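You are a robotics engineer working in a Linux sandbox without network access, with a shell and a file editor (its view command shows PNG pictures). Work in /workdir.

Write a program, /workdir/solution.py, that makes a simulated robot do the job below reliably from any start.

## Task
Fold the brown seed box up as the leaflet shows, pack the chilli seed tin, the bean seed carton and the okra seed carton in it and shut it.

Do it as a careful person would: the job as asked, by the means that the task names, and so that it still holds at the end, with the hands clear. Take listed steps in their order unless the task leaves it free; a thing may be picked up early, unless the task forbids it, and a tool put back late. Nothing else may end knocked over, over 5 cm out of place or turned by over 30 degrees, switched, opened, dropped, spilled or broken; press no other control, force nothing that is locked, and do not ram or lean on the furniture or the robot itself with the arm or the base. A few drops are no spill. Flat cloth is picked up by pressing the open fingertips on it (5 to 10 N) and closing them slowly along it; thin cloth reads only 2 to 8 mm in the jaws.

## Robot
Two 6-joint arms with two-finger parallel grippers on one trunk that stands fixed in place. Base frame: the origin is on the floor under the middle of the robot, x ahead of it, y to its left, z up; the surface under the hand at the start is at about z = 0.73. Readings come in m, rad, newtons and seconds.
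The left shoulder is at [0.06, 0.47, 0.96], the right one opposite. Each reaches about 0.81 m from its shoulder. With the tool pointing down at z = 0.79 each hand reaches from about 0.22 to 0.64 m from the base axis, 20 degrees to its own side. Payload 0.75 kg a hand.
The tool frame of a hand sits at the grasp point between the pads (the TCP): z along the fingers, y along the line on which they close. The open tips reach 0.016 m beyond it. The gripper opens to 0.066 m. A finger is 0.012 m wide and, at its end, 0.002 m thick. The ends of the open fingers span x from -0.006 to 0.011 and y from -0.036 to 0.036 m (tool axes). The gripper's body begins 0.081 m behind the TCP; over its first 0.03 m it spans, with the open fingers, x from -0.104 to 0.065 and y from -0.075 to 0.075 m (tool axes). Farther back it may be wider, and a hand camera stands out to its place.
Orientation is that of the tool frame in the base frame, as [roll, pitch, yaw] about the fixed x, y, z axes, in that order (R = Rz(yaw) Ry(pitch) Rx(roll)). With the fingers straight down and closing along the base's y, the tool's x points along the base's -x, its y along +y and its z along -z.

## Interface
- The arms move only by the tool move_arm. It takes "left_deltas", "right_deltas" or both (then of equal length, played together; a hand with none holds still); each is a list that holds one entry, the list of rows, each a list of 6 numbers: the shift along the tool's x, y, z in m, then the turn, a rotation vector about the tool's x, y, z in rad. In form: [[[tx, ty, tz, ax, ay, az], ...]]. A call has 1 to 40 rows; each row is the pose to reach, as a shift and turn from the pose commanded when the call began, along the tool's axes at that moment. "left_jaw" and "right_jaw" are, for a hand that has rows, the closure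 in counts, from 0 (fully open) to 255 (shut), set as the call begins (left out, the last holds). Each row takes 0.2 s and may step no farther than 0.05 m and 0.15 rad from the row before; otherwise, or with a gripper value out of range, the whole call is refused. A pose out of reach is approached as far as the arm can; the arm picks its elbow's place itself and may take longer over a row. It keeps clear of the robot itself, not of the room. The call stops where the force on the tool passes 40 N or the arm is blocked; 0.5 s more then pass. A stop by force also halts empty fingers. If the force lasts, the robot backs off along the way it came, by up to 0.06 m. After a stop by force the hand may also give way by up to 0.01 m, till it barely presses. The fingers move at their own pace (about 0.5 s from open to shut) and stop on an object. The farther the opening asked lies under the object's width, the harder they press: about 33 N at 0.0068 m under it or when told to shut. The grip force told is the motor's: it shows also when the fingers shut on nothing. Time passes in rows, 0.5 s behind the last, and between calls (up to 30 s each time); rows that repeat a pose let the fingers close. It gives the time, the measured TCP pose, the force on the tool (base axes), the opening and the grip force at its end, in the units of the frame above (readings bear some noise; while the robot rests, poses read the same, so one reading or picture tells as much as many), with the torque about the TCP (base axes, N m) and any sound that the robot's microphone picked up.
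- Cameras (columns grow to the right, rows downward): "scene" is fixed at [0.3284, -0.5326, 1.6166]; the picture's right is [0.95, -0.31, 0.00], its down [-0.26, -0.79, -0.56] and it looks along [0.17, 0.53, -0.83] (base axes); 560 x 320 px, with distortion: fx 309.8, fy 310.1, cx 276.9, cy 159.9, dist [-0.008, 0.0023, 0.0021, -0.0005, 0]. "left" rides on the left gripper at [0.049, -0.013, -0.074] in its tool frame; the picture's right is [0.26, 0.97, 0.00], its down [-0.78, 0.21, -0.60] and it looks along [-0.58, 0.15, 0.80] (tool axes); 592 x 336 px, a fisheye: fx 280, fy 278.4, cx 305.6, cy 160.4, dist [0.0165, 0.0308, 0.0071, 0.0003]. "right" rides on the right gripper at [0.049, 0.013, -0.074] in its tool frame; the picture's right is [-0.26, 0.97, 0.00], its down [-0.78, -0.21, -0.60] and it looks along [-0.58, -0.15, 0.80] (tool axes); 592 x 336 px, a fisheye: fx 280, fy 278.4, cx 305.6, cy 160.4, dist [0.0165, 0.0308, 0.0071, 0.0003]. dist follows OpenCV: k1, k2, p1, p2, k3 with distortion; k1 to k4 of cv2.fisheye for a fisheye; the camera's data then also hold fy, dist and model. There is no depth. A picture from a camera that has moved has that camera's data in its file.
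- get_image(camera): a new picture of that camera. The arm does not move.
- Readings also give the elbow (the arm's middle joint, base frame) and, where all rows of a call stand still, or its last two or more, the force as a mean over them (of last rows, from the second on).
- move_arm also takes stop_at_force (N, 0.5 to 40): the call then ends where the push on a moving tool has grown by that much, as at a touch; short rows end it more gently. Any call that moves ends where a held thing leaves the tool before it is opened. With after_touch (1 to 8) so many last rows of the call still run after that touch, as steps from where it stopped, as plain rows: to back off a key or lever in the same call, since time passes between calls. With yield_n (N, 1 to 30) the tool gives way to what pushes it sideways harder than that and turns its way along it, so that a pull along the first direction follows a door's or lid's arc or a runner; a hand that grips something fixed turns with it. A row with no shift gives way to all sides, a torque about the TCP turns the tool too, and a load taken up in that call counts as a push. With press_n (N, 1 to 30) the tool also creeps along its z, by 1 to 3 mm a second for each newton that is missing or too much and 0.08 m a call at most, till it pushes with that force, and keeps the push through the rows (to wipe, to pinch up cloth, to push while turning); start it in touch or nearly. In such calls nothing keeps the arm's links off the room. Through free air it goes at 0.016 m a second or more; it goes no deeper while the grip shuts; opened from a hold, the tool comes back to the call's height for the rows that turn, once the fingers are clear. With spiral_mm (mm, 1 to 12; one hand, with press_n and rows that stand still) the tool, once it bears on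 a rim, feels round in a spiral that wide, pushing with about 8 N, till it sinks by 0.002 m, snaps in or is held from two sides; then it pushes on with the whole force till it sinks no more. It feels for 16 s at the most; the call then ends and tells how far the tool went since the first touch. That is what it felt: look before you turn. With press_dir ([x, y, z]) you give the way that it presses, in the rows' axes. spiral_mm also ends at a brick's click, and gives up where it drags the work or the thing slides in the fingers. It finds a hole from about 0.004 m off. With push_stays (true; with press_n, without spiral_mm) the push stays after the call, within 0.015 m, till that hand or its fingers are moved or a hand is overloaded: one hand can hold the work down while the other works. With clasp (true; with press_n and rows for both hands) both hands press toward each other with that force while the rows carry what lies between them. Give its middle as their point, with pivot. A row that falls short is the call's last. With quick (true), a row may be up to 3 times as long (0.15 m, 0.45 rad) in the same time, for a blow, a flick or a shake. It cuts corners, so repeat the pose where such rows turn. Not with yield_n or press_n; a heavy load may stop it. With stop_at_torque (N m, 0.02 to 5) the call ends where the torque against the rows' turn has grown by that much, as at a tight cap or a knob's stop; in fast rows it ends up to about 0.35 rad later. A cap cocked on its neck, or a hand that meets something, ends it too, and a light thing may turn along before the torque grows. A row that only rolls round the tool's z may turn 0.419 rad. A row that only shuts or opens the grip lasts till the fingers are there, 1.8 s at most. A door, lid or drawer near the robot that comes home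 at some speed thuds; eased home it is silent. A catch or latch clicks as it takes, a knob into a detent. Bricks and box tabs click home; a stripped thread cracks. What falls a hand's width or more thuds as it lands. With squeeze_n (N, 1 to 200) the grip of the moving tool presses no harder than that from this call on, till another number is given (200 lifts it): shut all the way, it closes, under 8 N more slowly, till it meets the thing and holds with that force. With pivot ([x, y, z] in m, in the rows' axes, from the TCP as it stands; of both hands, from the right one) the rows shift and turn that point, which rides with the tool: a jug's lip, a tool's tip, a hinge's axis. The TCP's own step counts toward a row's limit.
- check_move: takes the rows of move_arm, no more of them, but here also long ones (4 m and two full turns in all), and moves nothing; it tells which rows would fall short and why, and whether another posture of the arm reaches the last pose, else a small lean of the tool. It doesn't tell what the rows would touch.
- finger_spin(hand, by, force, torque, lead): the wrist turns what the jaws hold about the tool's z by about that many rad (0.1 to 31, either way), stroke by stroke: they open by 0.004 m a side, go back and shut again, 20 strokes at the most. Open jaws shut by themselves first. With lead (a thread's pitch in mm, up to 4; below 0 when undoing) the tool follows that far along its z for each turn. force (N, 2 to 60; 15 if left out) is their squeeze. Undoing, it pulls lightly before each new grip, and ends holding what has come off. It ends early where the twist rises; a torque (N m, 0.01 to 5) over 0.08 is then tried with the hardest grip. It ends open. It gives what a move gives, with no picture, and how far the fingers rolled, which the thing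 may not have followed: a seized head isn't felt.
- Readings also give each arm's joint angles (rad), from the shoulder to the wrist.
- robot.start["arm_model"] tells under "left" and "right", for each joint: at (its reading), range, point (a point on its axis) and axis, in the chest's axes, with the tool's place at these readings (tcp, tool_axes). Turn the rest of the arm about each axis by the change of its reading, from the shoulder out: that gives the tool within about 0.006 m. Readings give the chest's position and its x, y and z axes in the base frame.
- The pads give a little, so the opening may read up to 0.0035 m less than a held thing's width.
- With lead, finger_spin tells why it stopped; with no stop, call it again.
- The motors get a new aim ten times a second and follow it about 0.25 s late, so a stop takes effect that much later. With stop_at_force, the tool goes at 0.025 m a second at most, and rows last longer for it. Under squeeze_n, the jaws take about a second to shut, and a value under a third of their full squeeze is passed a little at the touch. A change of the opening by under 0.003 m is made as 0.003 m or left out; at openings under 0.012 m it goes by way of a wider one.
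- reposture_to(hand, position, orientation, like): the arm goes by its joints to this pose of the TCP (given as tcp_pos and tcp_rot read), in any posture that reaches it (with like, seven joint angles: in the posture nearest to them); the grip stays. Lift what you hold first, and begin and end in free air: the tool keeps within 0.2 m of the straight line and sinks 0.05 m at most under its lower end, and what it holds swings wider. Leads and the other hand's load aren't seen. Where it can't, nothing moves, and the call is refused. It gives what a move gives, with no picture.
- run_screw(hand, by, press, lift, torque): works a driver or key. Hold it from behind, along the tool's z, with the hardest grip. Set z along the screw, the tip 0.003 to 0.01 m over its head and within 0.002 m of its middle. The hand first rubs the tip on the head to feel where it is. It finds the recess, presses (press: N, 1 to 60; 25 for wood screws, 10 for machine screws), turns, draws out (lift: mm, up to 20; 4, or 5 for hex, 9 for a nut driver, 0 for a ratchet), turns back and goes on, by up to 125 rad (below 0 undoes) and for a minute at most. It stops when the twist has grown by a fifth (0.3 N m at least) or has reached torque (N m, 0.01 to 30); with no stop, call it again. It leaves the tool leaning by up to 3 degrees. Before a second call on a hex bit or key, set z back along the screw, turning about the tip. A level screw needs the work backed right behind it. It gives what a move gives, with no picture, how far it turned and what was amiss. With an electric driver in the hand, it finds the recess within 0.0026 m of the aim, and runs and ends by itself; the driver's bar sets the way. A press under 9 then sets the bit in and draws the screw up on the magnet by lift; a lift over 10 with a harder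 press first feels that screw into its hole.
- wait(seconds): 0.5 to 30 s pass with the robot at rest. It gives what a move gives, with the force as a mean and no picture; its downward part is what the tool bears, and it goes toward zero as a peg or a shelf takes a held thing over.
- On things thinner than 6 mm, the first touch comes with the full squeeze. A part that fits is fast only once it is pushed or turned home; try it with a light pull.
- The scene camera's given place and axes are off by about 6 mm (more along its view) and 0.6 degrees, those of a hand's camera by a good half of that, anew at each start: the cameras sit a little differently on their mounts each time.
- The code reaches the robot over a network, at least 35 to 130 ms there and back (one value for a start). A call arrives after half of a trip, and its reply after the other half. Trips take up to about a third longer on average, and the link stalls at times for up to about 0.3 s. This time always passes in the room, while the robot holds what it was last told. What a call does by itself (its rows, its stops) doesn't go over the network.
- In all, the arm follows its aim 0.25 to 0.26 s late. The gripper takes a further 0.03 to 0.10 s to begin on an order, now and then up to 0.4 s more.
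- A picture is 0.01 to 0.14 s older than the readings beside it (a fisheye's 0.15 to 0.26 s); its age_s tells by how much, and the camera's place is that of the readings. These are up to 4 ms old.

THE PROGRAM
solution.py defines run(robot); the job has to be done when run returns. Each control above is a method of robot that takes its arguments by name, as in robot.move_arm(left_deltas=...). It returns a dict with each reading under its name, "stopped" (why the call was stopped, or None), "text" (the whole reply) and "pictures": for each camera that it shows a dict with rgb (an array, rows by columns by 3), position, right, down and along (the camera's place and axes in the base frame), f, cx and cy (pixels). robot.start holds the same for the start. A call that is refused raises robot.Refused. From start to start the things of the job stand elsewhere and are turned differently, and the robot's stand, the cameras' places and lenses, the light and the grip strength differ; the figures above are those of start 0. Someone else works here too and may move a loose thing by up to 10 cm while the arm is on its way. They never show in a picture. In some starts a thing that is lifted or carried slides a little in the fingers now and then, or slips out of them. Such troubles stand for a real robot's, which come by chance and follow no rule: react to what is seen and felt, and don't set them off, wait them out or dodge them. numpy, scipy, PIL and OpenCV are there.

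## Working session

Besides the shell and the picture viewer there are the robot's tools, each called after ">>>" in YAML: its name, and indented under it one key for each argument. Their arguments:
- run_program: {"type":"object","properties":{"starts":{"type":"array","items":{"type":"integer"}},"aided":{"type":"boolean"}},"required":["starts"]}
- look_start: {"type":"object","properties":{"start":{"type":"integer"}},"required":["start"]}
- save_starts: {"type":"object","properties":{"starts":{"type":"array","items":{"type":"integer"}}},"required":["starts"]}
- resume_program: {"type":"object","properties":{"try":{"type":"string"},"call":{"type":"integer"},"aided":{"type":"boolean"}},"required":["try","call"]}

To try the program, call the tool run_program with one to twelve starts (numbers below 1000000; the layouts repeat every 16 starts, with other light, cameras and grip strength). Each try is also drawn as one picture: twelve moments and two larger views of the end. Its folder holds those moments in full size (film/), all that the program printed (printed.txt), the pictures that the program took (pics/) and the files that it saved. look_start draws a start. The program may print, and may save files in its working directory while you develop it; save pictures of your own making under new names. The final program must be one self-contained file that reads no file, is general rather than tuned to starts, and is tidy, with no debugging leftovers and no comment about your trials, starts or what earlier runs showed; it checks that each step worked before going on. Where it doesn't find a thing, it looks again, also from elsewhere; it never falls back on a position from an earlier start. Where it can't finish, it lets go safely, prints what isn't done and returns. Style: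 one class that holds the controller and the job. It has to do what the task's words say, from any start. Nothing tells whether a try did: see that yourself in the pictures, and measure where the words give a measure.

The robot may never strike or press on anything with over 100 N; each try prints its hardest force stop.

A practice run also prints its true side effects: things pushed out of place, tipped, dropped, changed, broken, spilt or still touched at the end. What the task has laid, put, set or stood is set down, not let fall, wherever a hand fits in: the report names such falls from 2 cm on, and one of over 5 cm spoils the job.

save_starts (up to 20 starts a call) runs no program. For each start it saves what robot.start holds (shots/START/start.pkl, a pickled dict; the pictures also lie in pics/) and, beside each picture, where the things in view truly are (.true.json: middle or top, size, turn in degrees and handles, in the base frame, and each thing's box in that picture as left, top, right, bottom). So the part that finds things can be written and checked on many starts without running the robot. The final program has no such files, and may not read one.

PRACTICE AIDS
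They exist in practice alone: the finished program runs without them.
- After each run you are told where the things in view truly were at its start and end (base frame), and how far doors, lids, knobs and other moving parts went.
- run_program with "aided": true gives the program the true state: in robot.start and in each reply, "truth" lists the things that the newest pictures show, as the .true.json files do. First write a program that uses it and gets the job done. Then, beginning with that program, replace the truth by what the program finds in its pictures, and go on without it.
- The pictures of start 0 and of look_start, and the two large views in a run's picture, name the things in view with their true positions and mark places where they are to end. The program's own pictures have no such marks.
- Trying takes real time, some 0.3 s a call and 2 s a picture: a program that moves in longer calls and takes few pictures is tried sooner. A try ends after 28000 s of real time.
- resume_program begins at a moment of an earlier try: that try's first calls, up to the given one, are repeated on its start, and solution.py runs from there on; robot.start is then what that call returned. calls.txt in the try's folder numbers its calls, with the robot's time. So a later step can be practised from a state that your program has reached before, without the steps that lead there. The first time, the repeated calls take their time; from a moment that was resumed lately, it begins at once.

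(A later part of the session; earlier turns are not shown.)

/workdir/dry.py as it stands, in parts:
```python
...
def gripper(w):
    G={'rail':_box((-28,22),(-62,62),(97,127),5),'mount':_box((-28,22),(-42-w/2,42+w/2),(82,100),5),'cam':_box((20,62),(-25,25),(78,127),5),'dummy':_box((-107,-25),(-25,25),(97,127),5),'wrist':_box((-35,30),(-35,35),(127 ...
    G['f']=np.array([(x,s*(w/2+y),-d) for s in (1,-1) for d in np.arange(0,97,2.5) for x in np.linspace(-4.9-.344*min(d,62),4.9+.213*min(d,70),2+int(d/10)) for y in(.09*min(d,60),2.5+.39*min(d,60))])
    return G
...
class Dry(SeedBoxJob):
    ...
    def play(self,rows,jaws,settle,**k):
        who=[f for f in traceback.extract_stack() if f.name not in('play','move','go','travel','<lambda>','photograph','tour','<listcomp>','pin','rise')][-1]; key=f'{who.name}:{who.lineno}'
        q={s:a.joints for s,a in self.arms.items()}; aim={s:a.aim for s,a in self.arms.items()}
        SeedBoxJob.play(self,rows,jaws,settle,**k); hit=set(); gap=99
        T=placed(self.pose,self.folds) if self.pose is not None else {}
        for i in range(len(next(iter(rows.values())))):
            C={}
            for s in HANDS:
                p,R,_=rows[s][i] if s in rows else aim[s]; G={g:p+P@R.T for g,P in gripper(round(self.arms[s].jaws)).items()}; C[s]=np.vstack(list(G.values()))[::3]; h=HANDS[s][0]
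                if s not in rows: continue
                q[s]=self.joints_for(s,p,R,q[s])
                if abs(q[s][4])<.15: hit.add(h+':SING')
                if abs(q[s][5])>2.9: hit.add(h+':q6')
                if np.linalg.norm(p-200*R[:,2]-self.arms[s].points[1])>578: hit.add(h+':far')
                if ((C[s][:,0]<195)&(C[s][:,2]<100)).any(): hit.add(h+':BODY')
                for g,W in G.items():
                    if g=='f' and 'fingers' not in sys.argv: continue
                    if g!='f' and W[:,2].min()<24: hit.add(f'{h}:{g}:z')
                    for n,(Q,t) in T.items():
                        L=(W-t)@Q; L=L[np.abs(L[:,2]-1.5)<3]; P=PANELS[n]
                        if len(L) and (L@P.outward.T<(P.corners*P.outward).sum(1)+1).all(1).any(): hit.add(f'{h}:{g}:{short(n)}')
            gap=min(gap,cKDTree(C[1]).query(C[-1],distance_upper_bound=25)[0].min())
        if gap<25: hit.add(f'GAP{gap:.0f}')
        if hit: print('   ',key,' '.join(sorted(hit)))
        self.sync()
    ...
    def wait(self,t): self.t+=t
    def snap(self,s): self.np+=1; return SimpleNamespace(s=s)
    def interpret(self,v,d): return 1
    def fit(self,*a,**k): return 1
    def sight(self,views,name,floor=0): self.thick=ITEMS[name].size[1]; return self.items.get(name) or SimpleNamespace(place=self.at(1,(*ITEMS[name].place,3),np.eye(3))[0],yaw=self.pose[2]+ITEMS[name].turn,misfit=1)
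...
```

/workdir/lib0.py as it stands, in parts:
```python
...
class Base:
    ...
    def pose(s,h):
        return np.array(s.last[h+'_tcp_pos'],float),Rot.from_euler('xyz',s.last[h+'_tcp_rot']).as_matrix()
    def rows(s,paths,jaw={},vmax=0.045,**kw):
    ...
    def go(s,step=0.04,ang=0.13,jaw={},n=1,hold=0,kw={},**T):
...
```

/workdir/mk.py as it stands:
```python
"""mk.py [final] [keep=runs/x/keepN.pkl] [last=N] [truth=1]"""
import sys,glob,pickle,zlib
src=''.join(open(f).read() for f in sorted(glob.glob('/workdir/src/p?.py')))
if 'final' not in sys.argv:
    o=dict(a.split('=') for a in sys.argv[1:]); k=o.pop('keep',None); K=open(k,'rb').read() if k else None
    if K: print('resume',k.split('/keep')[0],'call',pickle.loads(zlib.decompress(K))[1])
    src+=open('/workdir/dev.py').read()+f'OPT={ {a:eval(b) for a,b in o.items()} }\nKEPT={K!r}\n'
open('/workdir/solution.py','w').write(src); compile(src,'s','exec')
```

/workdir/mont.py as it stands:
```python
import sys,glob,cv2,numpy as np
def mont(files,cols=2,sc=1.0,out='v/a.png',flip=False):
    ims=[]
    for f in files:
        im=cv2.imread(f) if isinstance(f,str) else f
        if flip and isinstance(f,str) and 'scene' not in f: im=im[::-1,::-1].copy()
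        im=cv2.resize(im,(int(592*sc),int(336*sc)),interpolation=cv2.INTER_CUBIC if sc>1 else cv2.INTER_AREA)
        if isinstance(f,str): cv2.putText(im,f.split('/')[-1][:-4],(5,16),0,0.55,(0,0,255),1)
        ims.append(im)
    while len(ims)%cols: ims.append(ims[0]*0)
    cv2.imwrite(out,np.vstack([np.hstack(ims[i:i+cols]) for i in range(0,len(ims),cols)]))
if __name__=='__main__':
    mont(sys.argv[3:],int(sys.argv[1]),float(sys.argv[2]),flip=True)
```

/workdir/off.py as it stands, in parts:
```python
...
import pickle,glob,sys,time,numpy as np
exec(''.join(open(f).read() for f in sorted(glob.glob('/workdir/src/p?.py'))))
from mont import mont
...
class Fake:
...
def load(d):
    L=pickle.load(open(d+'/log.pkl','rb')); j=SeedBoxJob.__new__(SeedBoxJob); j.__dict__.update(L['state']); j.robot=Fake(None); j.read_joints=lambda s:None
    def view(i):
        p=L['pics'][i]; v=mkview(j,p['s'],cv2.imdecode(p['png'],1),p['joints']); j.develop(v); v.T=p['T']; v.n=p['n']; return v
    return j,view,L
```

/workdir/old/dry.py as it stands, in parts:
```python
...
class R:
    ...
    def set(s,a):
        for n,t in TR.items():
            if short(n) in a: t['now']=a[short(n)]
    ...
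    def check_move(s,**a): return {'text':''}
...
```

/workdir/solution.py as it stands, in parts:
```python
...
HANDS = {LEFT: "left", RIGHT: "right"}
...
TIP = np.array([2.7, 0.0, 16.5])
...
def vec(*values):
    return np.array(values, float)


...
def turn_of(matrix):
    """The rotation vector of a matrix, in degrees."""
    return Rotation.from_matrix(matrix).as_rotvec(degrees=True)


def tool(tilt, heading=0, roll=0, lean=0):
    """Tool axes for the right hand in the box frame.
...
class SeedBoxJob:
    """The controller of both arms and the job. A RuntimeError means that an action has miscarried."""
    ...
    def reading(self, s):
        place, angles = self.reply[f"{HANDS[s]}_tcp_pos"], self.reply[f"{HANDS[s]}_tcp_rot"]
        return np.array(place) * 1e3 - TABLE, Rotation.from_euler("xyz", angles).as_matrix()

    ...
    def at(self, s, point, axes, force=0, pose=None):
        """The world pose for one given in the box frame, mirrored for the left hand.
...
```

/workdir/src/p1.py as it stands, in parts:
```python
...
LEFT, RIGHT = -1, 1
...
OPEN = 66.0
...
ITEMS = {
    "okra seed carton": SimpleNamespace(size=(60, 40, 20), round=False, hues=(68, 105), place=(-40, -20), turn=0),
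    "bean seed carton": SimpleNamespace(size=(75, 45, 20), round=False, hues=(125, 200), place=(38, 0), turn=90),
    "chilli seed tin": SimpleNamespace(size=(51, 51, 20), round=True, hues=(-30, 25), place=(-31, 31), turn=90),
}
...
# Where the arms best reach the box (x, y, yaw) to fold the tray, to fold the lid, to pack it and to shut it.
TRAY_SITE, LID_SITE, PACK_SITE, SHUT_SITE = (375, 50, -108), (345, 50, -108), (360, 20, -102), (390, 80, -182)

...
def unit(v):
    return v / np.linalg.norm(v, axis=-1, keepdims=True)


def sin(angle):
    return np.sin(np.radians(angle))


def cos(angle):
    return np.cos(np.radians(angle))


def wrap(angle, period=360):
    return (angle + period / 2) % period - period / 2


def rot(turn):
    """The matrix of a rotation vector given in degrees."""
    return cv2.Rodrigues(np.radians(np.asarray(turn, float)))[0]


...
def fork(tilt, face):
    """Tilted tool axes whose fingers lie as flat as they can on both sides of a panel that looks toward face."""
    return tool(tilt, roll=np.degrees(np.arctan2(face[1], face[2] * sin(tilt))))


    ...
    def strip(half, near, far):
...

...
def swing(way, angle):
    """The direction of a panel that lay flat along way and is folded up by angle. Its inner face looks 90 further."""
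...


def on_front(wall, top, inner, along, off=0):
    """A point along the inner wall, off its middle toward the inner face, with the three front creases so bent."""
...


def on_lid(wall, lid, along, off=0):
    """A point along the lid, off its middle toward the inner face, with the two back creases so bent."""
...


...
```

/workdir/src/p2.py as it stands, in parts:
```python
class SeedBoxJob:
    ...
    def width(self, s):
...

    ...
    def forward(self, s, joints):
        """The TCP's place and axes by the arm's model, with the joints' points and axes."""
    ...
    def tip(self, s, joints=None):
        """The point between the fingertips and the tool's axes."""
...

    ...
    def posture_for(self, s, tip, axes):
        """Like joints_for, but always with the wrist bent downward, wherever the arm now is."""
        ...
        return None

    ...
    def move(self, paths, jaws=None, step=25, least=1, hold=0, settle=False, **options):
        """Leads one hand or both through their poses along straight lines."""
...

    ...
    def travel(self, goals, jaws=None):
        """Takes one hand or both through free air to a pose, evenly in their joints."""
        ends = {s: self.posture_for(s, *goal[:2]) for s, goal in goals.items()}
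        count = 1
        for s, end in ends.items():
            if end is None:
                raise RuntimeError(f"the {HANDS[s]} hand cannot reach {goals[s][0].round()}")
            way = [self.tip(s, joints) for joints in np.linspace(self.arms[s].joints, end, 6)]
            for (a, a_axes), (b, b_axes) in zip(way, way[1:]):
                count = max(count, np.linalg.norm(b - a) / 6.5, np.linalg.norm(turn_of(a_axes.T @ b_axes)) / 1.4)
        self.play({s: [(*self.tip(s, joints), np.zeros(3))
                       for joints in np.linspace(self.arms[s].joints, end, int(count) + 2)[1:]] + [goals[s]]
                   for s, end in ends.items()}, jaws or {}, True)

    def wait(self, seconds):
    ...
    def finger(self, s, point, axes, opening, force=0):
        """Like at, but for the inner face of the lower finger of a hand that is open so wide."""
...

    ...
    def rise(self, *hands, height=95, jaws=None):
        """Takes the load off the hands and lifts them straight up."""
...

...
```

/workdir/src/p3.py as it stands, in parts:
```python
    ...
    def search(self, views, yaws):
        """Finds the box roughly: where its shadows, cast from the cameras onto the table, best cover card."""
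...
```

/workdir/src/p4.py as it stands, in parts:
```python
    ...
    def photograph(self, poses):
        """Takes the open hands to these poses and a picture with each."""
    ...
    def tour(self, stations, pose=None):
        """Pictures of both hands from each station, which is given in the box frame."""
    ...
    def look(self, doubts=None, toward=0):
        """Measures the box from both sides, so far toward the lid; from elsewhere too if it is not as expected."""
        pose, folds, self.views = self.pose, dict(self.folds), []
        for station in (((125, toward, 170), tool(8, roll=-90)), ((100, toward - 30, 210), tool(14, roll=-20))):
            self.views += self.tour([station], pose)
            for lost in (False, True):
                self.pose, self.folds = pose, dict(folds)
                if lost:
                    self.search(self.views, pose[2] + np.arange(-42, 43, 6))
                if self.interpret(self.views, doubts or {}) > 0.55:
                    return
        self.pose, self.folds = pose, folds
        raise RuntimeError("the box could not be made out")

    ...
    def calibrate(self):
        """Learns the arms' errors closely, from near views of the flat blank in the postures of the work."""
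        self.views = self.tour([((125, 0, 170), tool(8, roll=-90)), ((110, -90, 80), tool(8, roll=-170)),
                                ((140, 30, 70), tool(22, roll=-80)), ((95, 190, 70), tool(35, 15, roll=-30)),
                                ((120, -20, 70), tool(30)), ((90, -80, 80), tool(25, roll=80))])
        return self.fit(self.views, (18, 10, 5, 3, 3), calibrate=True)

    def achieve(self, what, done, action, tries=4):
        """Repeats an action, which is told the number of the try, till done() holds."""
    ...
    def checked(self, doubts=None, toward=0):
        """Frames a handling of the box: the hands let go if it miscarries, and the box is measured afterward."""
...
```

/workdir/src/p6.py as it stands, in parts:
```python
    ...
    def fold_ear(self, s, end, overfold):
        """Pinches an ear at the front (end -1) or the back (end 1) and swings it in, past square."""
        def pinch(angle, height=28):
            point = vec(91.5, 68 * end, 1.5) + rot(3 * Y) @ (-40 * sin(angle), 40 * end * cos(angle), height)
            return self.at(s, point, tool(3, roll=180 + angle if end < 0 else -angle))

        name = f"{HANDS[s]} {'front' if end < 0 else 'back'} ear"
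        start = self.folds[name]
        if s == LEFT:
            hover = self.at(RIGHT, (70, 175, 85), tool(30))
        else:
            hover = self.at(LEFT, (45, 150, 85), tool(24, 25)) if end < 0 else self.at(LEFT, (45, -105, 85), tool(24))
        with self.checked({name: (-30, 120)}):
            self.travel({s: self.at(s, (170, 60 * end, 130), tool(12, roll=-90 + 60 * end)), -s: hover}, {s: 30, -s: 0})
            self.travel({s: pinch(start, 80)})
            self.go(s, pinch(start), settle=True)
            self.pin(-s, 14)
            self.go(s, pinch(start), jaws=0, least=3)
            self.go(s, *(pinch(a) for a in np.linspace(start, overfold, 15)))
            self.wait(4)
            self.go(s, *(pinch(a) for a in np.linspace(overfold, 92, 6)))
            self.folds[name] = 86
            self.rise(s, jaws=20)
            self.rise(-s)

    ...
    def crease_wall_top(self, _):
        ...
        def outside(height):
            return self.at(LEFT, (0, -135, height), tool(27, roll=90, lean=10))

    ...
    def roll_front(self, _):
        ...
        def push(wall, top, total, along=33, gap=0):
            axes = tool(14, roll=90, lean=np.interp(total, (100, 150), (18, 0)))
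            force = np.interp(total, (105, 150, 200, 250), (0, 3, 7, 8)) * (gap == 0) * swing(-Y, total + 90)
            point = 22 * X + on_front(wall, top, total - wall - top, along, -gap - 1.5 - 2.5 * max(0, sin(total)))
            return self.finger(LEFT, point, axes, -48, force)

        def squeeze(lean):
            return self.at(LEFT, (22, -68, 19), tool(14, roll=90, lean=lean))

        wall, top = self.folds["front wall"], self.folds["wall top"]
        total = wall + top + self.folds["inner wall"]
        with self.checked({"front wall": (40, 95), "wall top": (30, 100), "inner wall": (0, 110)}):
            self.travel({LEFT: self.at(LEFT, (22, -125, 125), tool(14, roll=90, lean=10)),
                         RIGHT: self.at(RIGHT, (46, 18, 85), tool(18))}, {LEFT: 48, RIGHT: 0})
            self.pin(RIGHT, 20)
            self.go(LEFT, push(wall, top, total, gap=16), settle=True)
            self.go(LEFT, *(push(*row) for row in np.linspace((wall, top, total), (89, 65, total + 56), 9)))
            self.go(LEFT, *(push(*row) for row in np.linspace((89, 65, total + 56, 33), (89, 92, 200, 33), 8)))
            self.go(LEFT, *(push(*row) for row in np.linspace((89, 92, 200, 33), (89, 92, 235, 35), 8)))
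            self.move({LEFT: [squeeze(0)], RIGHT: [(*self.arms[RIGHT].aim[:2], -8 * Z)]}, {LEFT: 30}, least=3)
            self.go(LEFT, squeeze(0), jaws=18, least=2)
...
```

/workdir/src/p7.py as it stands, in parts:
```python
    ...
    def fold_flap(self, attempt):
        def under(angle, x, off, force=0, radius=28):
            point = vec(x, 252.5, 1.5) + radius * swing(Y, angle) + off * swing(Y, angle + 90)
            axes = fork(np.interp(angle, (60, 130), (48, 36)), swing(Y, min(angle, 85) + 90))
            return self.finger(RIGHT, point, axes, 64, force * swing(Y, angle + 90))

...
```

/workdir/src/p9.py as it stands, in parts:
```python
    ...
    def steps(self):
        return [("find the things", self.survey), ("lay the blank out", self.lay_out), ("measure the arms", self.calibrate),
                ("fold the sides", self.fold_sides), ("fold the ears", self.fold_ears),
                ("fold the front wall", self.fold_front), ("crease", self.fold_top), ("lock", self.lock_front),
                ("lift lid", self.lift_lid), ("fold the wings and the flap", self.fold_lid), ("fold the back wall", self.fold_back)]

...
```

```bash
cd /workdir && python3 mk.py final && cat >> solution.py <<'EOF'

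def run(robot):
    j=SeedBoxJob(robot); j.pose=vec(375,50,-108)
    P={'grip':(-1,j.at(-1,(3,-68,25),tool(14,roll=90))),
       'push0':(-1,j.finger(-1,22*X+on_front(46,51,2,33,-20),tool(14,roll=90,lean=18),-48)),
       'push0b':(-1,j.finger(-1,22*X+on_front(46,51,2,33,-20),tool(14,roll=90,lean=5),-48)),
       'outside':(-1,j.at(-1,(0,-135,62),tool(27,roll=90,lean=10))),
       'crease':(-1,j.at(-1,on_front(48,92,0,-4),tool(27,roll=90,lean=-56))),
       'under':(-1,j.finger(-1,vec(80,-146,2),fork(40,Z),30)),
       'rear':(1,j.at(1,(100,-108,29),tool(3,roll=165))),
       'rear2':(1,j.at(1,(51,-68,29),tool(3,roll=270))),
       'rside':(1,j.finger(1,vec(146,0,0),tool(30),30)),
       'rslide':(1,j.at(1,(80,300,3),tool(20,lean=8),pose=vec(0,0,-90))),
       'bean':(1,j.at(1,(208,300,5),tool(0),pose=vec(0,0,-90))),
       'bean2':(1,j.at(1,(208,300,5),tool(0,roll=-90),pose=vec(0,0,-90)))}
    for n,(s,(p,R,_)) in P.items():
        p0,R0=j.reading(s); rows=[]
        for d in [100*Z,0*Z]+[-10*k*X for k in range(1,14)]:
            rows.append(np.r_[(p+d-R@TIP-p0)@R0/1e3,np.radians(turn_of(R0.T@R))].tolist())
        t=robot.check_move(**{HANDS[s]+'_deltas':[rows]})['text']
        print(n,p.round(),t[:230].replace('\n',' | '))
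EOF
```

```text
(no output)
```

>>> run_program:
  starts: [0]
  aided: true

```text
start 0: the program ran to its end; ended at 2 s after 12 calls; force stops 0; side effects: none; picture: runs/059_start0/film.png
truly, at the start (base frame, m): brown seed box middle [0.479, 0.034, 0.731], turned 168.0 degrees; chilli seed tin middle [0.459, 0.316, 0.74], turned -100.0 degrees; brown seed box inside top [0.479, 0.033, 0.733], turned 168.0 degrees; bean seed carton middle [0.403, -0.334, 0.74], turned -70.0 degrees; okra seed carton middle [0.498, -0.309, 0.74], turned -76.0 degrees; brown seed box right front ear middle [0.387, 0.154, 0.731], turned to -0.0 degrees (shut 90.0, open 0.0); brown seed box right side middle [0.366, 0.059, 0.731], turned to 0.0 degrees (shut 90.0, open 0.0); brown seed box right lid wing middle [0.337, -0.128, 0.731], turned to 0.0 degrees (shut 90.0, open 0.0); brown seed box lid flap middle [0.422, -0.232, 0.731], turned to -0.0 degrees (shut 90.0, open 0.0); brown seed box lid middle [0.44, -0.148, 0.731], turned to -0.0 degrees (shut 90.0, open 0.0); brown seed box front wall middle [0.499, 0.128, 0.731], turned to -0.0 degrees (shut 90.0, open 0.0); brown seed box right back ear middle [0.346, -0.034, 0.731], turned to 0.0 degrees (shut 90.0, open 0.0); brown seed box wall top middle [0.505, 0.155, 0.731], turned to -0.0 degrees (shut 90.0, open 0.0); brown seed box inner wall middle [0.511, 0.181, 0.731], turned to 0.0 degrees (shut 90.0, open 0.0); brown seed box back wall middle [0.459, -0.059, 0.731], turned to -0.0 degrees (shut 90.0, open 0.0); brown seed box left lid wing middle [0.542, -0.173, 0.731], turned to 0.0 degrees (shut 90.0, open 0.0)
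truly, at the end (base frame, m): brown seed box middle [0.479, 0.034, 0.731], turned 168.0 degrees; chilli seed tin middle [0.459, 0.316, 0.74], turned -100.0 degrees; brown seed box inside top [0.479, 0.033, 0.733], turned 168.0 degrees; bean seed carton middle [0.403, -0.334, 0.74], turned -70.0 degrees; okra seed carton middle [0.498, -0.309, 0.74], turned -76.0 degrees; brown seed box right front ear middle [0.387, 0.154, 0.731], turned to -0.0 degrees (shut 90.0, open 0.0); brown seed box right side middle [0.366, 0.059, 0.731], turned to 0.0 degrees (shut 90.0, open 0.0); brown seed box right lid wing middle [0.337, -0.128, 0.731], turned to 0.0 degrees (shut 90.0, open 0.0); brown seed box lid flap middle [0.422, -0.232, 0.731], turned to -0.0 degrees (shut 90.0, open 0.0); brown seed box lid middle [0.44, -0.148, 0.731], turned to -0.0 degrees (shut 90.0, open 0.0); brown seed box front wall middle [0.499, 0.128, 0.731], turned to -0.0 degrees (shut 90.0, open 0.0); brown seed box right back ear middle [0.346, -0.034, 0.731], turned to 0.0 degrees (shut 90.0, open 0.0); brown seed box wall top middle [0.505, 0.155, 0.731], turned to -0.0 degrees (shut 90.0, open 0.0); brown seed box inner wall middle [0.511, 0.181, 0.731], turned to 0.0 degrees (shut 90.0, open 0.0); brown seed box back wall middle [0.459, -0.059, 0.731], turned to -0.0 degrees (shut 90.0, open 0.0); brown seed box left lid wing middle [0.542, -0.173, 0.731], turned to 0.0 degrees (shut 90.0, open 0.0)
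truly, parts that move: brown seed box right front ear turns from 90 (shut) to 0 (open) degrees: -0 at the start, -0 to -0 on the way, -0 at the end; brown seed box right side turns from 90 (shut) to 0 (open) degrees: 0 at the start, 0 to 0 on the way, 0 at the end; brown seed box right lid wing turns from 90 (shut) to 0 (open) degrees: 0 at the start, 0 to 0 on the way, 0 at the end; brown seed box lid flap turns from 90 (shut) to 0 (open) degrees: -0 at the start, -0 to -0 on the way, -0 at the end; brown seed box lid turns from 90 (shut) to 0 (open) degrees: -0 at the start, -0 to -0 on the way, -0 at the end; brown seed box front wall turns from 90 (shut) to 0 (open) degrees: -0 at the start, -0 to -0 on the way, -0 at the end; brown seed box right back ear turns from 90 (shut) to 0 (open) degrees: 0 at the start, 0 to 0 on the way, 0 at the end; brown seed box wall top turns from 90 (shut) to 0 (open) degrees: -0 at the start, -0 to -0 on the way, -0 at the end
arm would meet the robot's body; short by 0.004 m and 0.0 rad; no clear posture reaches the last pose from here)
push0 [247. 115.  71.] left hand would fall short: row 4, 5, 6, 7, 8, 9, 10, 11, 12, 13, 14, 15 (row 4: the arm would meet the robot's body; short by 0.012 m and 0.0 rad; no clear posture reaches the last pose from here)
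push0b [246. 115.  77.] left hand would fall short: row 5, 6, 7, 8, 9, 10, 11, 12, 13, 14, 15 (row 5: the arm would meet the robot's body; short by 0.005 m and 0.0 rad; no clear posture reaches the last pose from here)
outside [247.  92.  62.] left hand would fall short: row 4, 5, 6, 7, 8, 9, 10, 11, 12, 13, 14, 15 (row 4: the arm would meet the robot's body; short by 0.005 m and 0.0 rad; no clear posture reaches the last pose from here)
crease [279.  81.  39.] left hand would fall short: row 11, 12, 13, 14, 15 (row 11: the arm would meet the robot's body; short by 0.006 m and 0.0 rad; no clear posture reaches the last pose from here)
under [257. 160.  12.] left hand would fall short: row 7, 8, 9, 10, 11, 12, 13, 14, 15 (row 7: the arm would meet the robot's body; short by 0.012 m and 0.0 rad; no clear posture reaches the last pose from here)
rear [241. -12.  29.] right hand would fall short: row 6, 7, 8, 9, 10, 11, 12, 13, 14, 15 (row 6: the arm would meet the robot's body; short by 0.008 m and 0.0 rad; no clear posture reaches the last pose from here)
rear2 [295.  23.  29.] right hand would fall short: row 8, 9, 10, 11, 12, 13, 14, 15 (row 8: the arm would meet the robot's body; short by 0.005 m and 0.0 rad; no clear posture reaches the last pose from here)
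rside [334. -76.   7.] right hand would fall short: row 12, 13, 14, 15 (row 12: the arm would meet the robot's body; short by 0.01 m and 0.0 rad; no clear posture reaches the last pose from here; it does with the tool turned by [-0.262, 0.419, 0.192] ra
rslide [300. -80.   3.] right hand would fall short: row 8, 9, 10, 11, 12, 13, 14, 15 (row 8: the arm would meet the robot's body; short by 0.01 m and 0.0 rad; no clear posture reaches the last pose from here)
bean [ 300. -208.    5.] right hand would fall short: row 9, 10, 11, 12, 13, 14, 15 (row 9: the arm would meet the robot's body; short by 0.004 m and 0.0 rad; no clear posture reaches the last pose from here)
bean2 [ 300. -208.    5.] right hand would fall short: row 8, 9, 10, 11, 12, 13, 14, 15 (row 8: the arm would meet the robot's body; short by 0.011 m and 0.0 rad; no clear posture reaches the last pose from here)
```

```bash
cd /workdir && head -1 runs/059_start0/printed.txt | cut -c1-200; cat > t5.py <<'EOF'
from dry import *
j=Dry(Fake(pickle.load(open('shots/0/start.pkl','rb')))); j.pose=vec(375,50,-108)
P={'push0':(8,j.finger(-1,22*X+on_front(46,51,2,33,-20),tool(14,roll=90,lean=18),-48)),
       'push0b':(25,j.finger(-1,22*X+on_front(46,51,2,33,-20),tool(14,roll=90,lean=5),-48)),
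       'outside':(15,j.at(-1,(0,-135,62),tool(27,roll=90,lean=10))),
       'crease':(84,j.at(-1,on_front(48,92,0,-4),tool(27,roll=90,lean=-56))),
       'under':(38,j.finger(-1,vec(80,-146,2),fork(40,Z),30)),
       'rear':(32,j.at(1,(100,-108,29),tool(3,roll=165))),
       'rear2':(55,j.at(1,(51,-68,29),tool(3,roll=270))),
       'rside':(90,j.finger(1,vec(146,0,0),tool(30),30)),
       'rslide':(50,j.at(1,(80,300,3),tool(20,lean=8),pose=vec(0,0,-90))),
       'bean':(66,j.at(1,(208,300,5),tool(0),pose=vec(0,0,-90))),
       'bean2':(49,j.at(1,(208,300,5),tool(0,roll=-90),pose=vec(0,0,-90)))}
for n,(d,(p,R,_)) in P.items():
    o=[]
    for g,W in gripper(66).items():
        W=p-d*X+W@R.T; o.append(f'{g} {np.hypot(np.maximum(W[:,0]-180,0),np.maximum(W[:,2]-85,0)).min():.0f}')
    print(n,(p-d*X).round(),*o)
for d in sorted(glob.glob('runs/058*')):
    j,view,L=load(d); j.pose=vec(375,50,-108); o=[]
    for s in HANDS:
        p,R,_=j.at(s,(0,-135,62),tool(27,roll=90,lean=10)); q=j.posture_for(s,p,R); a,A=j.forward(s,q)[:2]; o+= [(a+A@TIP-p).round(),(a-90*A[:,2]-(p-R@TIP-90*R[:,2])).round()]
    print(d,*o,j.arms[-1].errors[:6].round(1))
EOF
python3 t5.py
```

```text
grip [311.  74.  25.] left hand would fall short: row 10, 11, 12, 13, 14, 15 (row 10: the arm would meet the robot's body; short by 0.004 m and 0.0 rad; no clear posture reaches the last pose from her
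push0 [239. 115.  71.] rail 50 mount 32 cam 57 dummy 66 wrist 86 f 6
push0b [221. 115.  77.] rail 73 mount 58 cam 70 dummy 77 wrist 105 f 2
outside [232.  92.  62.] rail 39 mount 23 cam 54 dummy 57 wrist 73 f 3
crease [195.  81.  39.] rail 77 mount 62 cam 71 dummy 74 wrist 107 f 0
under [219. 160.  12.] rail 36 mount 29 cam 0 dummy 78 wrist 42 f 21
rear [209. -12.  29.] rail 37 mount 22 cam 51 dummy 38 wrist 69 f 1
rear2 [240.  23.  29.] rail 40 mount 25 cam 24 dummy 59 wrist 71 f 0
rside [244. -76.   7.] rail 7 mount 7 cam 0 dummy 64 wrist 16 f 15
rslide [250. -80.   3.] rail 36 mount 36 cam 0 dummy 83 wrist 32 f 38
bean [ 234. -208.    5.] rail 36 mount 32 cam 0 dummy 81 wrist 53 f 34
bean2 [ 251. -208.    5.] rail 19 mount 2 cam 46 dummy 49 wrist 59 f 12
runs/058_start114 [-19.   4.  -6.] [-15.   0.  -4.] [-3.  1.  1.] [-1.  0.  1.] [-1.4  1.2 -1.   6.2 -1.5  0.9]
runs/058_start131 [5. 1. 3.] [3. 2. 3.] [-3.  6.  3.] [-1.  2.  1.] [ 0.4  0.9 -0.2 -0.6  0.5 -2.1]
runs/058_start148 [ 4. -2.  1.] [ 0. -2.  0.] [0. 3. 4.] [0. 1. 3.] [-0.6  0.9  0.1  1.   2.4 -0. ]
runs/058_start166 [-1. -3. -3.] [-1. -3. -3.] [-0.  3.  5.] [-1.  3.  5.] [-0.2  0.6 -0.   0.6 -0.1  1.5]
runs/058_start183 [ 3. -9.  0.] [ 2. -8. -0.] [-6.  3.  4.] [-9.  1.  2.] [-0.5 -0.3  1.8 -0.8 -0.2 -3.2]
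runs/058_start193 [-8. -4. -2.] [-6. -6. -1.] [ 4. -5. -1.] [ 6. -4. -0.] [-1.1 -0.2  0.9  4.2 -0.7 -0.5]
```

```bash
cd /workdir && cat > ed.py <<'EOF'
import glob
def sub(a,b,n=1):
    hits=[f for f in sorted(glob.glob('/workdir/src/p?.py')) if a in open(f).read()]
    c=sum(open(f).read().count(a) for f in hits)
    assert c==n or (n==0 and c),(c,a)
    for f in hits: t=open(f).read(); open(f,'w').write(t.replace(a,b))
def method(text):
    """replaces the method (with decorators) of the same name"""
    import re
    name=re.search(r'def (\w+)',text).group(1); ind=re.search(r'( *)def ',text).group(1)
    for f in sorted(glob.glob('/workdir/src/p?.py')):
        t=open(f).read(); m=re.search(rf'^(?:{ind}@.*\n)*{ind}def {name}\(.*\n(?:(?:{ind} .*)?\n)*',t,re.M)
        if m: open(f,'w').write(t[:m.start()]+('' if 'DELETE' in text else text.strip('\n')+('\n\n' if ind else '\n\n\n'))+t[m.end():]); return
    assert 0,name
EOF
python3 - <<'EOF'
from ed import *
sub("(375, 50, -108), (345, 50, -108)","(385, 50, -108), (335, 95, -108)")
sub("self.tour([station], pose)","self.tour([station], vec(*pose[:2], -104))")
sub('''        self.play({s: [(*self.tip(s, joints), np.zeros(3))
                       for joints in np.linspace(self.arms[s].joints, end, int(count) + 2)[1:]] + [goals[s]]
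                   for s, end in ends.items()}, jaws or {}, True)
''','''        rows = {}
        for s, end in ends.items():
            start, shares = self.arms[s].joints, np.linspace(np.zeros(6), 1, int(count) + 2)[1:]
            rising = goals[s][0][2] > self.arms[s].aim[0][2]
            shares[:, 5] = shares[:, 5] ** 2 if rising else 1 - (1 - shares[:, 5]) ** 2
            rows[s] = [(*self.tip(s, joints), np.zeros(3)) for joints in start + (end - start) * shares] + [goals[s]]
        self.play(rows, jaws or {}, True)
''')
sub("evenly in their joints.\"\"\"","evenly in their joints; they roll while high.\"\"\"")
sub('''self.at(LEFT, (45, 150, 85), tool(24, 25))''','''self.at(LEFT, (52, 108, 85), tool(24, 10))''')
sub("return self.at(LEFT, (0, -135, height), tool(27, roll=90, lean=10))","return self.at(LEFT, (0, -135, height), tool(27, roll=90, lean=-5))")
sub("axes = tool(14, roll=90, lean=np.interp(total, (100, 150), (18, 0)))","axes = tool(14, roll=90)")
sub("(22, -125, 125), tool(14, roll=90, lean=10))","(22, -135, 125), tool(14, roll=90))")
sub("(48, 36)","(46, 36)",0); sub("tilt=48","tilt=46")
sub("((95, 190, 70), tool(35, 15, roll=-30))","((105, 160, 70), tool(35, 15, roll=-30))")
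sub('''("fold the back wall", self.fold_back)]''','''("fold the back wall", self.fold_back),
                *((f"pack the {name}", partial(self.pack, name)) for name in ITEMS), ("turn", partial(self.bring_to, SHUT_SITE)), ("shut the lid", self.shut)]''')
EOF
cat > src/p8.py <<'EOF'
    # ---------------------------------------------------------------- packing

    def above(self, s, place, height=130):
        """A pose from which the hand's camera has this place between the open fingers."""
        axes = self.at(s, np.zeros(3), tool(12, lean=np.interp(place[0], (300, 600), (-12, 8))), pose=vec(0, 0, -90))[1]
        return place + axes @ (25, 0, -height), axes, np.zeros(3)

    def locate(self, name):
        """Looks closely at an item where it was last seen, and over the whole table if it is not there."""
        spots = [vec(x, y, 0) for y in (-280, 300, -100, 100, -440, 440) for x in (350, 520)]
        seen = self.items[name]
        if seen:
            spots.sort(key=lambda spot: np.linalg.norm(spot - seen.place))
        for spot in spots:
            for _ in range(3):
                if seen:
                    s, before = LEFT if seen.place[1] > 0 else RIGHT, seen.place
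                    seen = self.items[name] = self.sight(self.photograph({s: self.above(s, before)}), name)
                    if seen and seen.misfit < 2.5 and np.linalg.norm(seen.place - before) < 25:
                        return s, seen
            self.stand_off()
            s = LEFT if spot[1] > 0 else RIGHT
            seen = self.sight(self.photograph({s: self.above(s, spot, 280)}), name)
        raise RuntimeError(f"the {name} was not found")

    def stand_off(self):
        self.travel({s: self.at(s, (230, 370, 170), tool(10), pose=vec(0, 0, -90)) for s in HANDS})

    def in_box(self, point):
        """A point of the world in the box frame."""
        return (point - vec(*self.pose[:2], 0)) @ rot(Z * self.pose[2])

    def transfer(self, name):
        """Picks an item up from the table and sets it down at its place in the box."""
        def pick(height):
            return seen.place + height * Z, axes, np.zeros(3)

        def put(height, x=None):
            return self.at(s, (x or s * item.place[0], item.place[1], height), tool(18, roll=-90) if item.turn == 0 else tool(0))

        item = ITEMS[name]
        self.stand_off()
        s, seen = self.locate(name)
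        twist = 0 if item.round else wrap(seen.yaw - self.pose[2] - item.turn, 180)
        axes = rot(Z * twist) @ put(0)[1]
        self.travel({s: pick(70)})
        self.go(s, pick(32), settle=True)
        self.go(s, pick(6), least=3)
        self.go(s, pick(6), jaws=0, least=8, squeeze_n=6)
        if abs(self.width(s) - item.size[1] + 1) > 4:
            raise RuntimeError(f"the {name} is not in the fingers")
        self.go(s, pick(34), least=2)
        self.go(s, put(34, 175), put(70, 175), put(70), put(25), step=20, settle=True)
        self.go(s, put(9), least=3)
        self.go(s, put(9), jaws=item.size[1] + 7, least=3, squeeze_n=200)
        self.go(s, put(100))
        self.items[name] = None

    def pack(self, name):
        def act(_):
            with self.checked():
                self.transfer(name)

        self.achieve(f"packing the {name}", lambda: self.items[name] is None, act)

    # ---------------------------------------------------------------- shutting

    def close_lid(self, _):
        """The right hand brings the lid down from behind; the left steadies the box, then tucks the flap in."""
        def front(y, z, force=0, tilt=45):
            return self.at(LEFT, (0, y, z), tool(tilt, 90, 90), force)

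        def behind(wall, lid, along, tilt, opening=OPEN, push=0, brace=0, off=-1.5):
            opening += 5 * (wall + lid + tilt < 180)
            return self.finger(RIGHT, on_lid(wall, lid, along, off), tool(tilt, -90), -opening,
                               push * swing(Y, wall + lid + 90) - brace * Y)

        def on_flap(lid, flap, push, gap=0):
            face = swing(Y, 180 + lid + flap)
            point = on_lid(90, lid, 133) + 24 * swing(Y, 90 + lid + flap) - (1.5 + gap + 4.9 * abs(sin(45 + lid + flap))) * face
            return front(*point[1:], push * face)

        with self.checked({"back wall": (20, 95), "lid": (0, 100)}):
            self.travel({LEFT: front(-100, 90), RIGHT: behind(15, 15, 150, 65, 0)}, {LEFT: OPEN, RIGHT: 0})
            self.go(LEFT, front(-90, 30), settle=True)
            self.go(LEFT, front(-77, 30), least=3)
            for *row, opening in ((25, 15, 122, 65, 0), (40, 17, 122, 65, 0), (55, 22, 120, 60, 33)):
                self.go(RIGHT, behind(*row, opening, 1.6), jaws=opening, least=5)
            self.go(RIGHT, *(behind(*row, push=200 / row[2]) for row in (
                (70, 27, 105, 55), (85, 32, 80, 42), (90, 45, 66, 35), (90, 52, 60, 35), (90, 66, 56, 35))), jaws=OPEN, least=6)
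            self.go(LEFT, front(-100, 35), front(-100, 80), on_flap(66, 50, 0, gap=8))
            tuck = ((66, 55, 1), (66, 70, 3), (66, 85, 4), (66, 105, 5), (72, 105, 5), (77, 103, 5))
            self.move({LEFT: [on_flap(*row) for row in tuck],
                       RIGHT: [behind(90, lid, 56, 68 - lid / 2, push=4, brace=0.7 * push) for lid, _, push in tuck]}, least=6)
            self.go(LEFT, front(-75, 62), front(-75, 100), front(-58, 90, tilt=20), least=3)
            self.move({LEFT: [front(-58, 53, force, 20) for force in (0, 6, 12)],
                       RIGHT: [behind(90, 90, 56, 24, brace=3, off=-5)]}, least=5)
            self.wait(5)
            self.folds.update({"back wall": 88, "lid": 92, "flap": 88})
            self.go(RIGHT, *(self.at(RIGHT, point, tool(24, -90)) for point in ((0, 70, 70), (0, 150, 150))), least=3)
            self.rise(LEFT, height=130)

    def shut(self):
        self.achieve("shutting the lid", lambda: self.folds["back wall"] + self.folds["lid"] > 176, self.close_lid, tries=1)

EOF
python3 - <<'EOF'
from off import *
exec(open('lib0.py').read().split('class ')[0]) if 0 else None
def frame(z,x):
    z=unit(vec(*z)); x=vec(*x); x=unit(x-z*(x@z)); return np.c_[x,np.cross(z,x),z]
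t=45; print(frame([0,sin(t),-cos(t)],[0,1,0])-np.diag([-1,1,1])@tool(t,90,90)@np.diag([1,-1,1]))
t=35; print(frame([0,-sin(t),-cos(t)],[1,0,0])-tool(t,-90), tool(t,-90)[:,1])
EOF
python3 dry.py 14
```

```text
[[-0.  0. -0.]
 [ 0.  0.  0.]
 [ 0.  0.  0.]]
[[ 0.  0.  0.]
 [ 0. -0. -0.]
 [ 0.  0. -0.]] [-0.   -0.82  0.57]
LAYOUT 14
    [357.65 -17.05 -88.37] 0
find the things t=0 n=0 pics=0 [357.65 -17.05 -88.37]
   slid [ 385.   50. -108.] goal [ 385.   50. -108.] clear [25. 25.] 25.0
lay the blank out t=19 n=8 pics=2 [ 385.   50. -108.]
measure the arms t=39 n=14 pics=14 [ 385.   50. -108.]
fold the sides t=127 n=40 pics=20 [ 385.   50. -108.]
    look:751 GAP21
    fold_ear:978 l:far
    fold_ear:979 l:far
    fold_ear:981 l:far
    fold_ear:982 l:far
fold the ears t=265 n=84 pics=28 [ 385.   50. -108.]
    raise_front:1006 r:far
    raise_front:1012 r:far
fold the front wall t=308 n=99 pics=30 [ 385.   50. -108.]
crease t=352 n=111 pics=32 [ 385.   50. -108.]
lock t=390 n=126 pics=34 [ 385.   50. -108.]
lift lid t=432 n=140 pics=36 [ 335.   95. -108.]
    fold_flap:1115 r:far
fold the wings and the flap t=530 n=165 pics=42 [ 335.   95. -108.]
fold the back wall t=597 n=183 pics=46 [ 360.   20. -102.]
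pack the okra seed carton t=629 n=195 pics=49 [ 360.   20. -102.]
pack the bean seed carton t=660 n=207 pics=52 [ 360.   20. -102.]
pack the chilli seed tin t=688 n=219 pics=55 [ 360.   20. -102.]
Letting go, as the front wall is not in the fingers.
Letting go, as the front wall is not in the fingers.
Letting go, as the front wall is not in the fingers.
Letting go, as the front wall is not in the fingers.
FAIL turn moving the box did not work
```

```bash
cd /workdir && python3 - <<'EOF'
from ed import *
t=open('dry.py').read().replace("    def interpret(self,v,d): return 1","    def interpret(self,v,d): self.thick=8; return 1").replace("hit.add(h+':far')","far[h]=max(far.get(h,0),np.linalg.norm(p-200*R[:,2]-self.arms[s].points[1]))").replace("hit=set(); gap=99","hit=set(); gap=99; far={}").replace("        if gap<25:","        hit|={f'{h}:far{d:.0f}' for h,d in far.items()}\n        if gap<25:")
open('dry.py','w').write(t)
EOF
python3 dry.py 14 | grep -v "t=" ; python3 mk.py last=3 truth=1
```

```text
LAYOUT 14
    [357.65 -17.05 -88.37] 0
   slid [ 385.   50. -108.] goal [ 385.   50. -108.] clear [25. 25.] 25.0
    look:751 GAP21
    fold_ear:978 l:far582
    fold_ear:979 l:far581
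    fold_ear:981 l:far581
    fold_ear:982 l:far583
    raise_front:1006 r:far579
    raise_front:1012 r:far579
    fold_flap:1115 r:far578
    close_lid:1263 r:mount:f r:rail:f
    close_lid:1264 l:dummy:z
    close_lid:1265 l:dummy:z
    close_lid:1268 r:cam:f r:dummy:f r:mount:f r:mount:l r:rail:f
    close_lid:1272 r:mount:l
```

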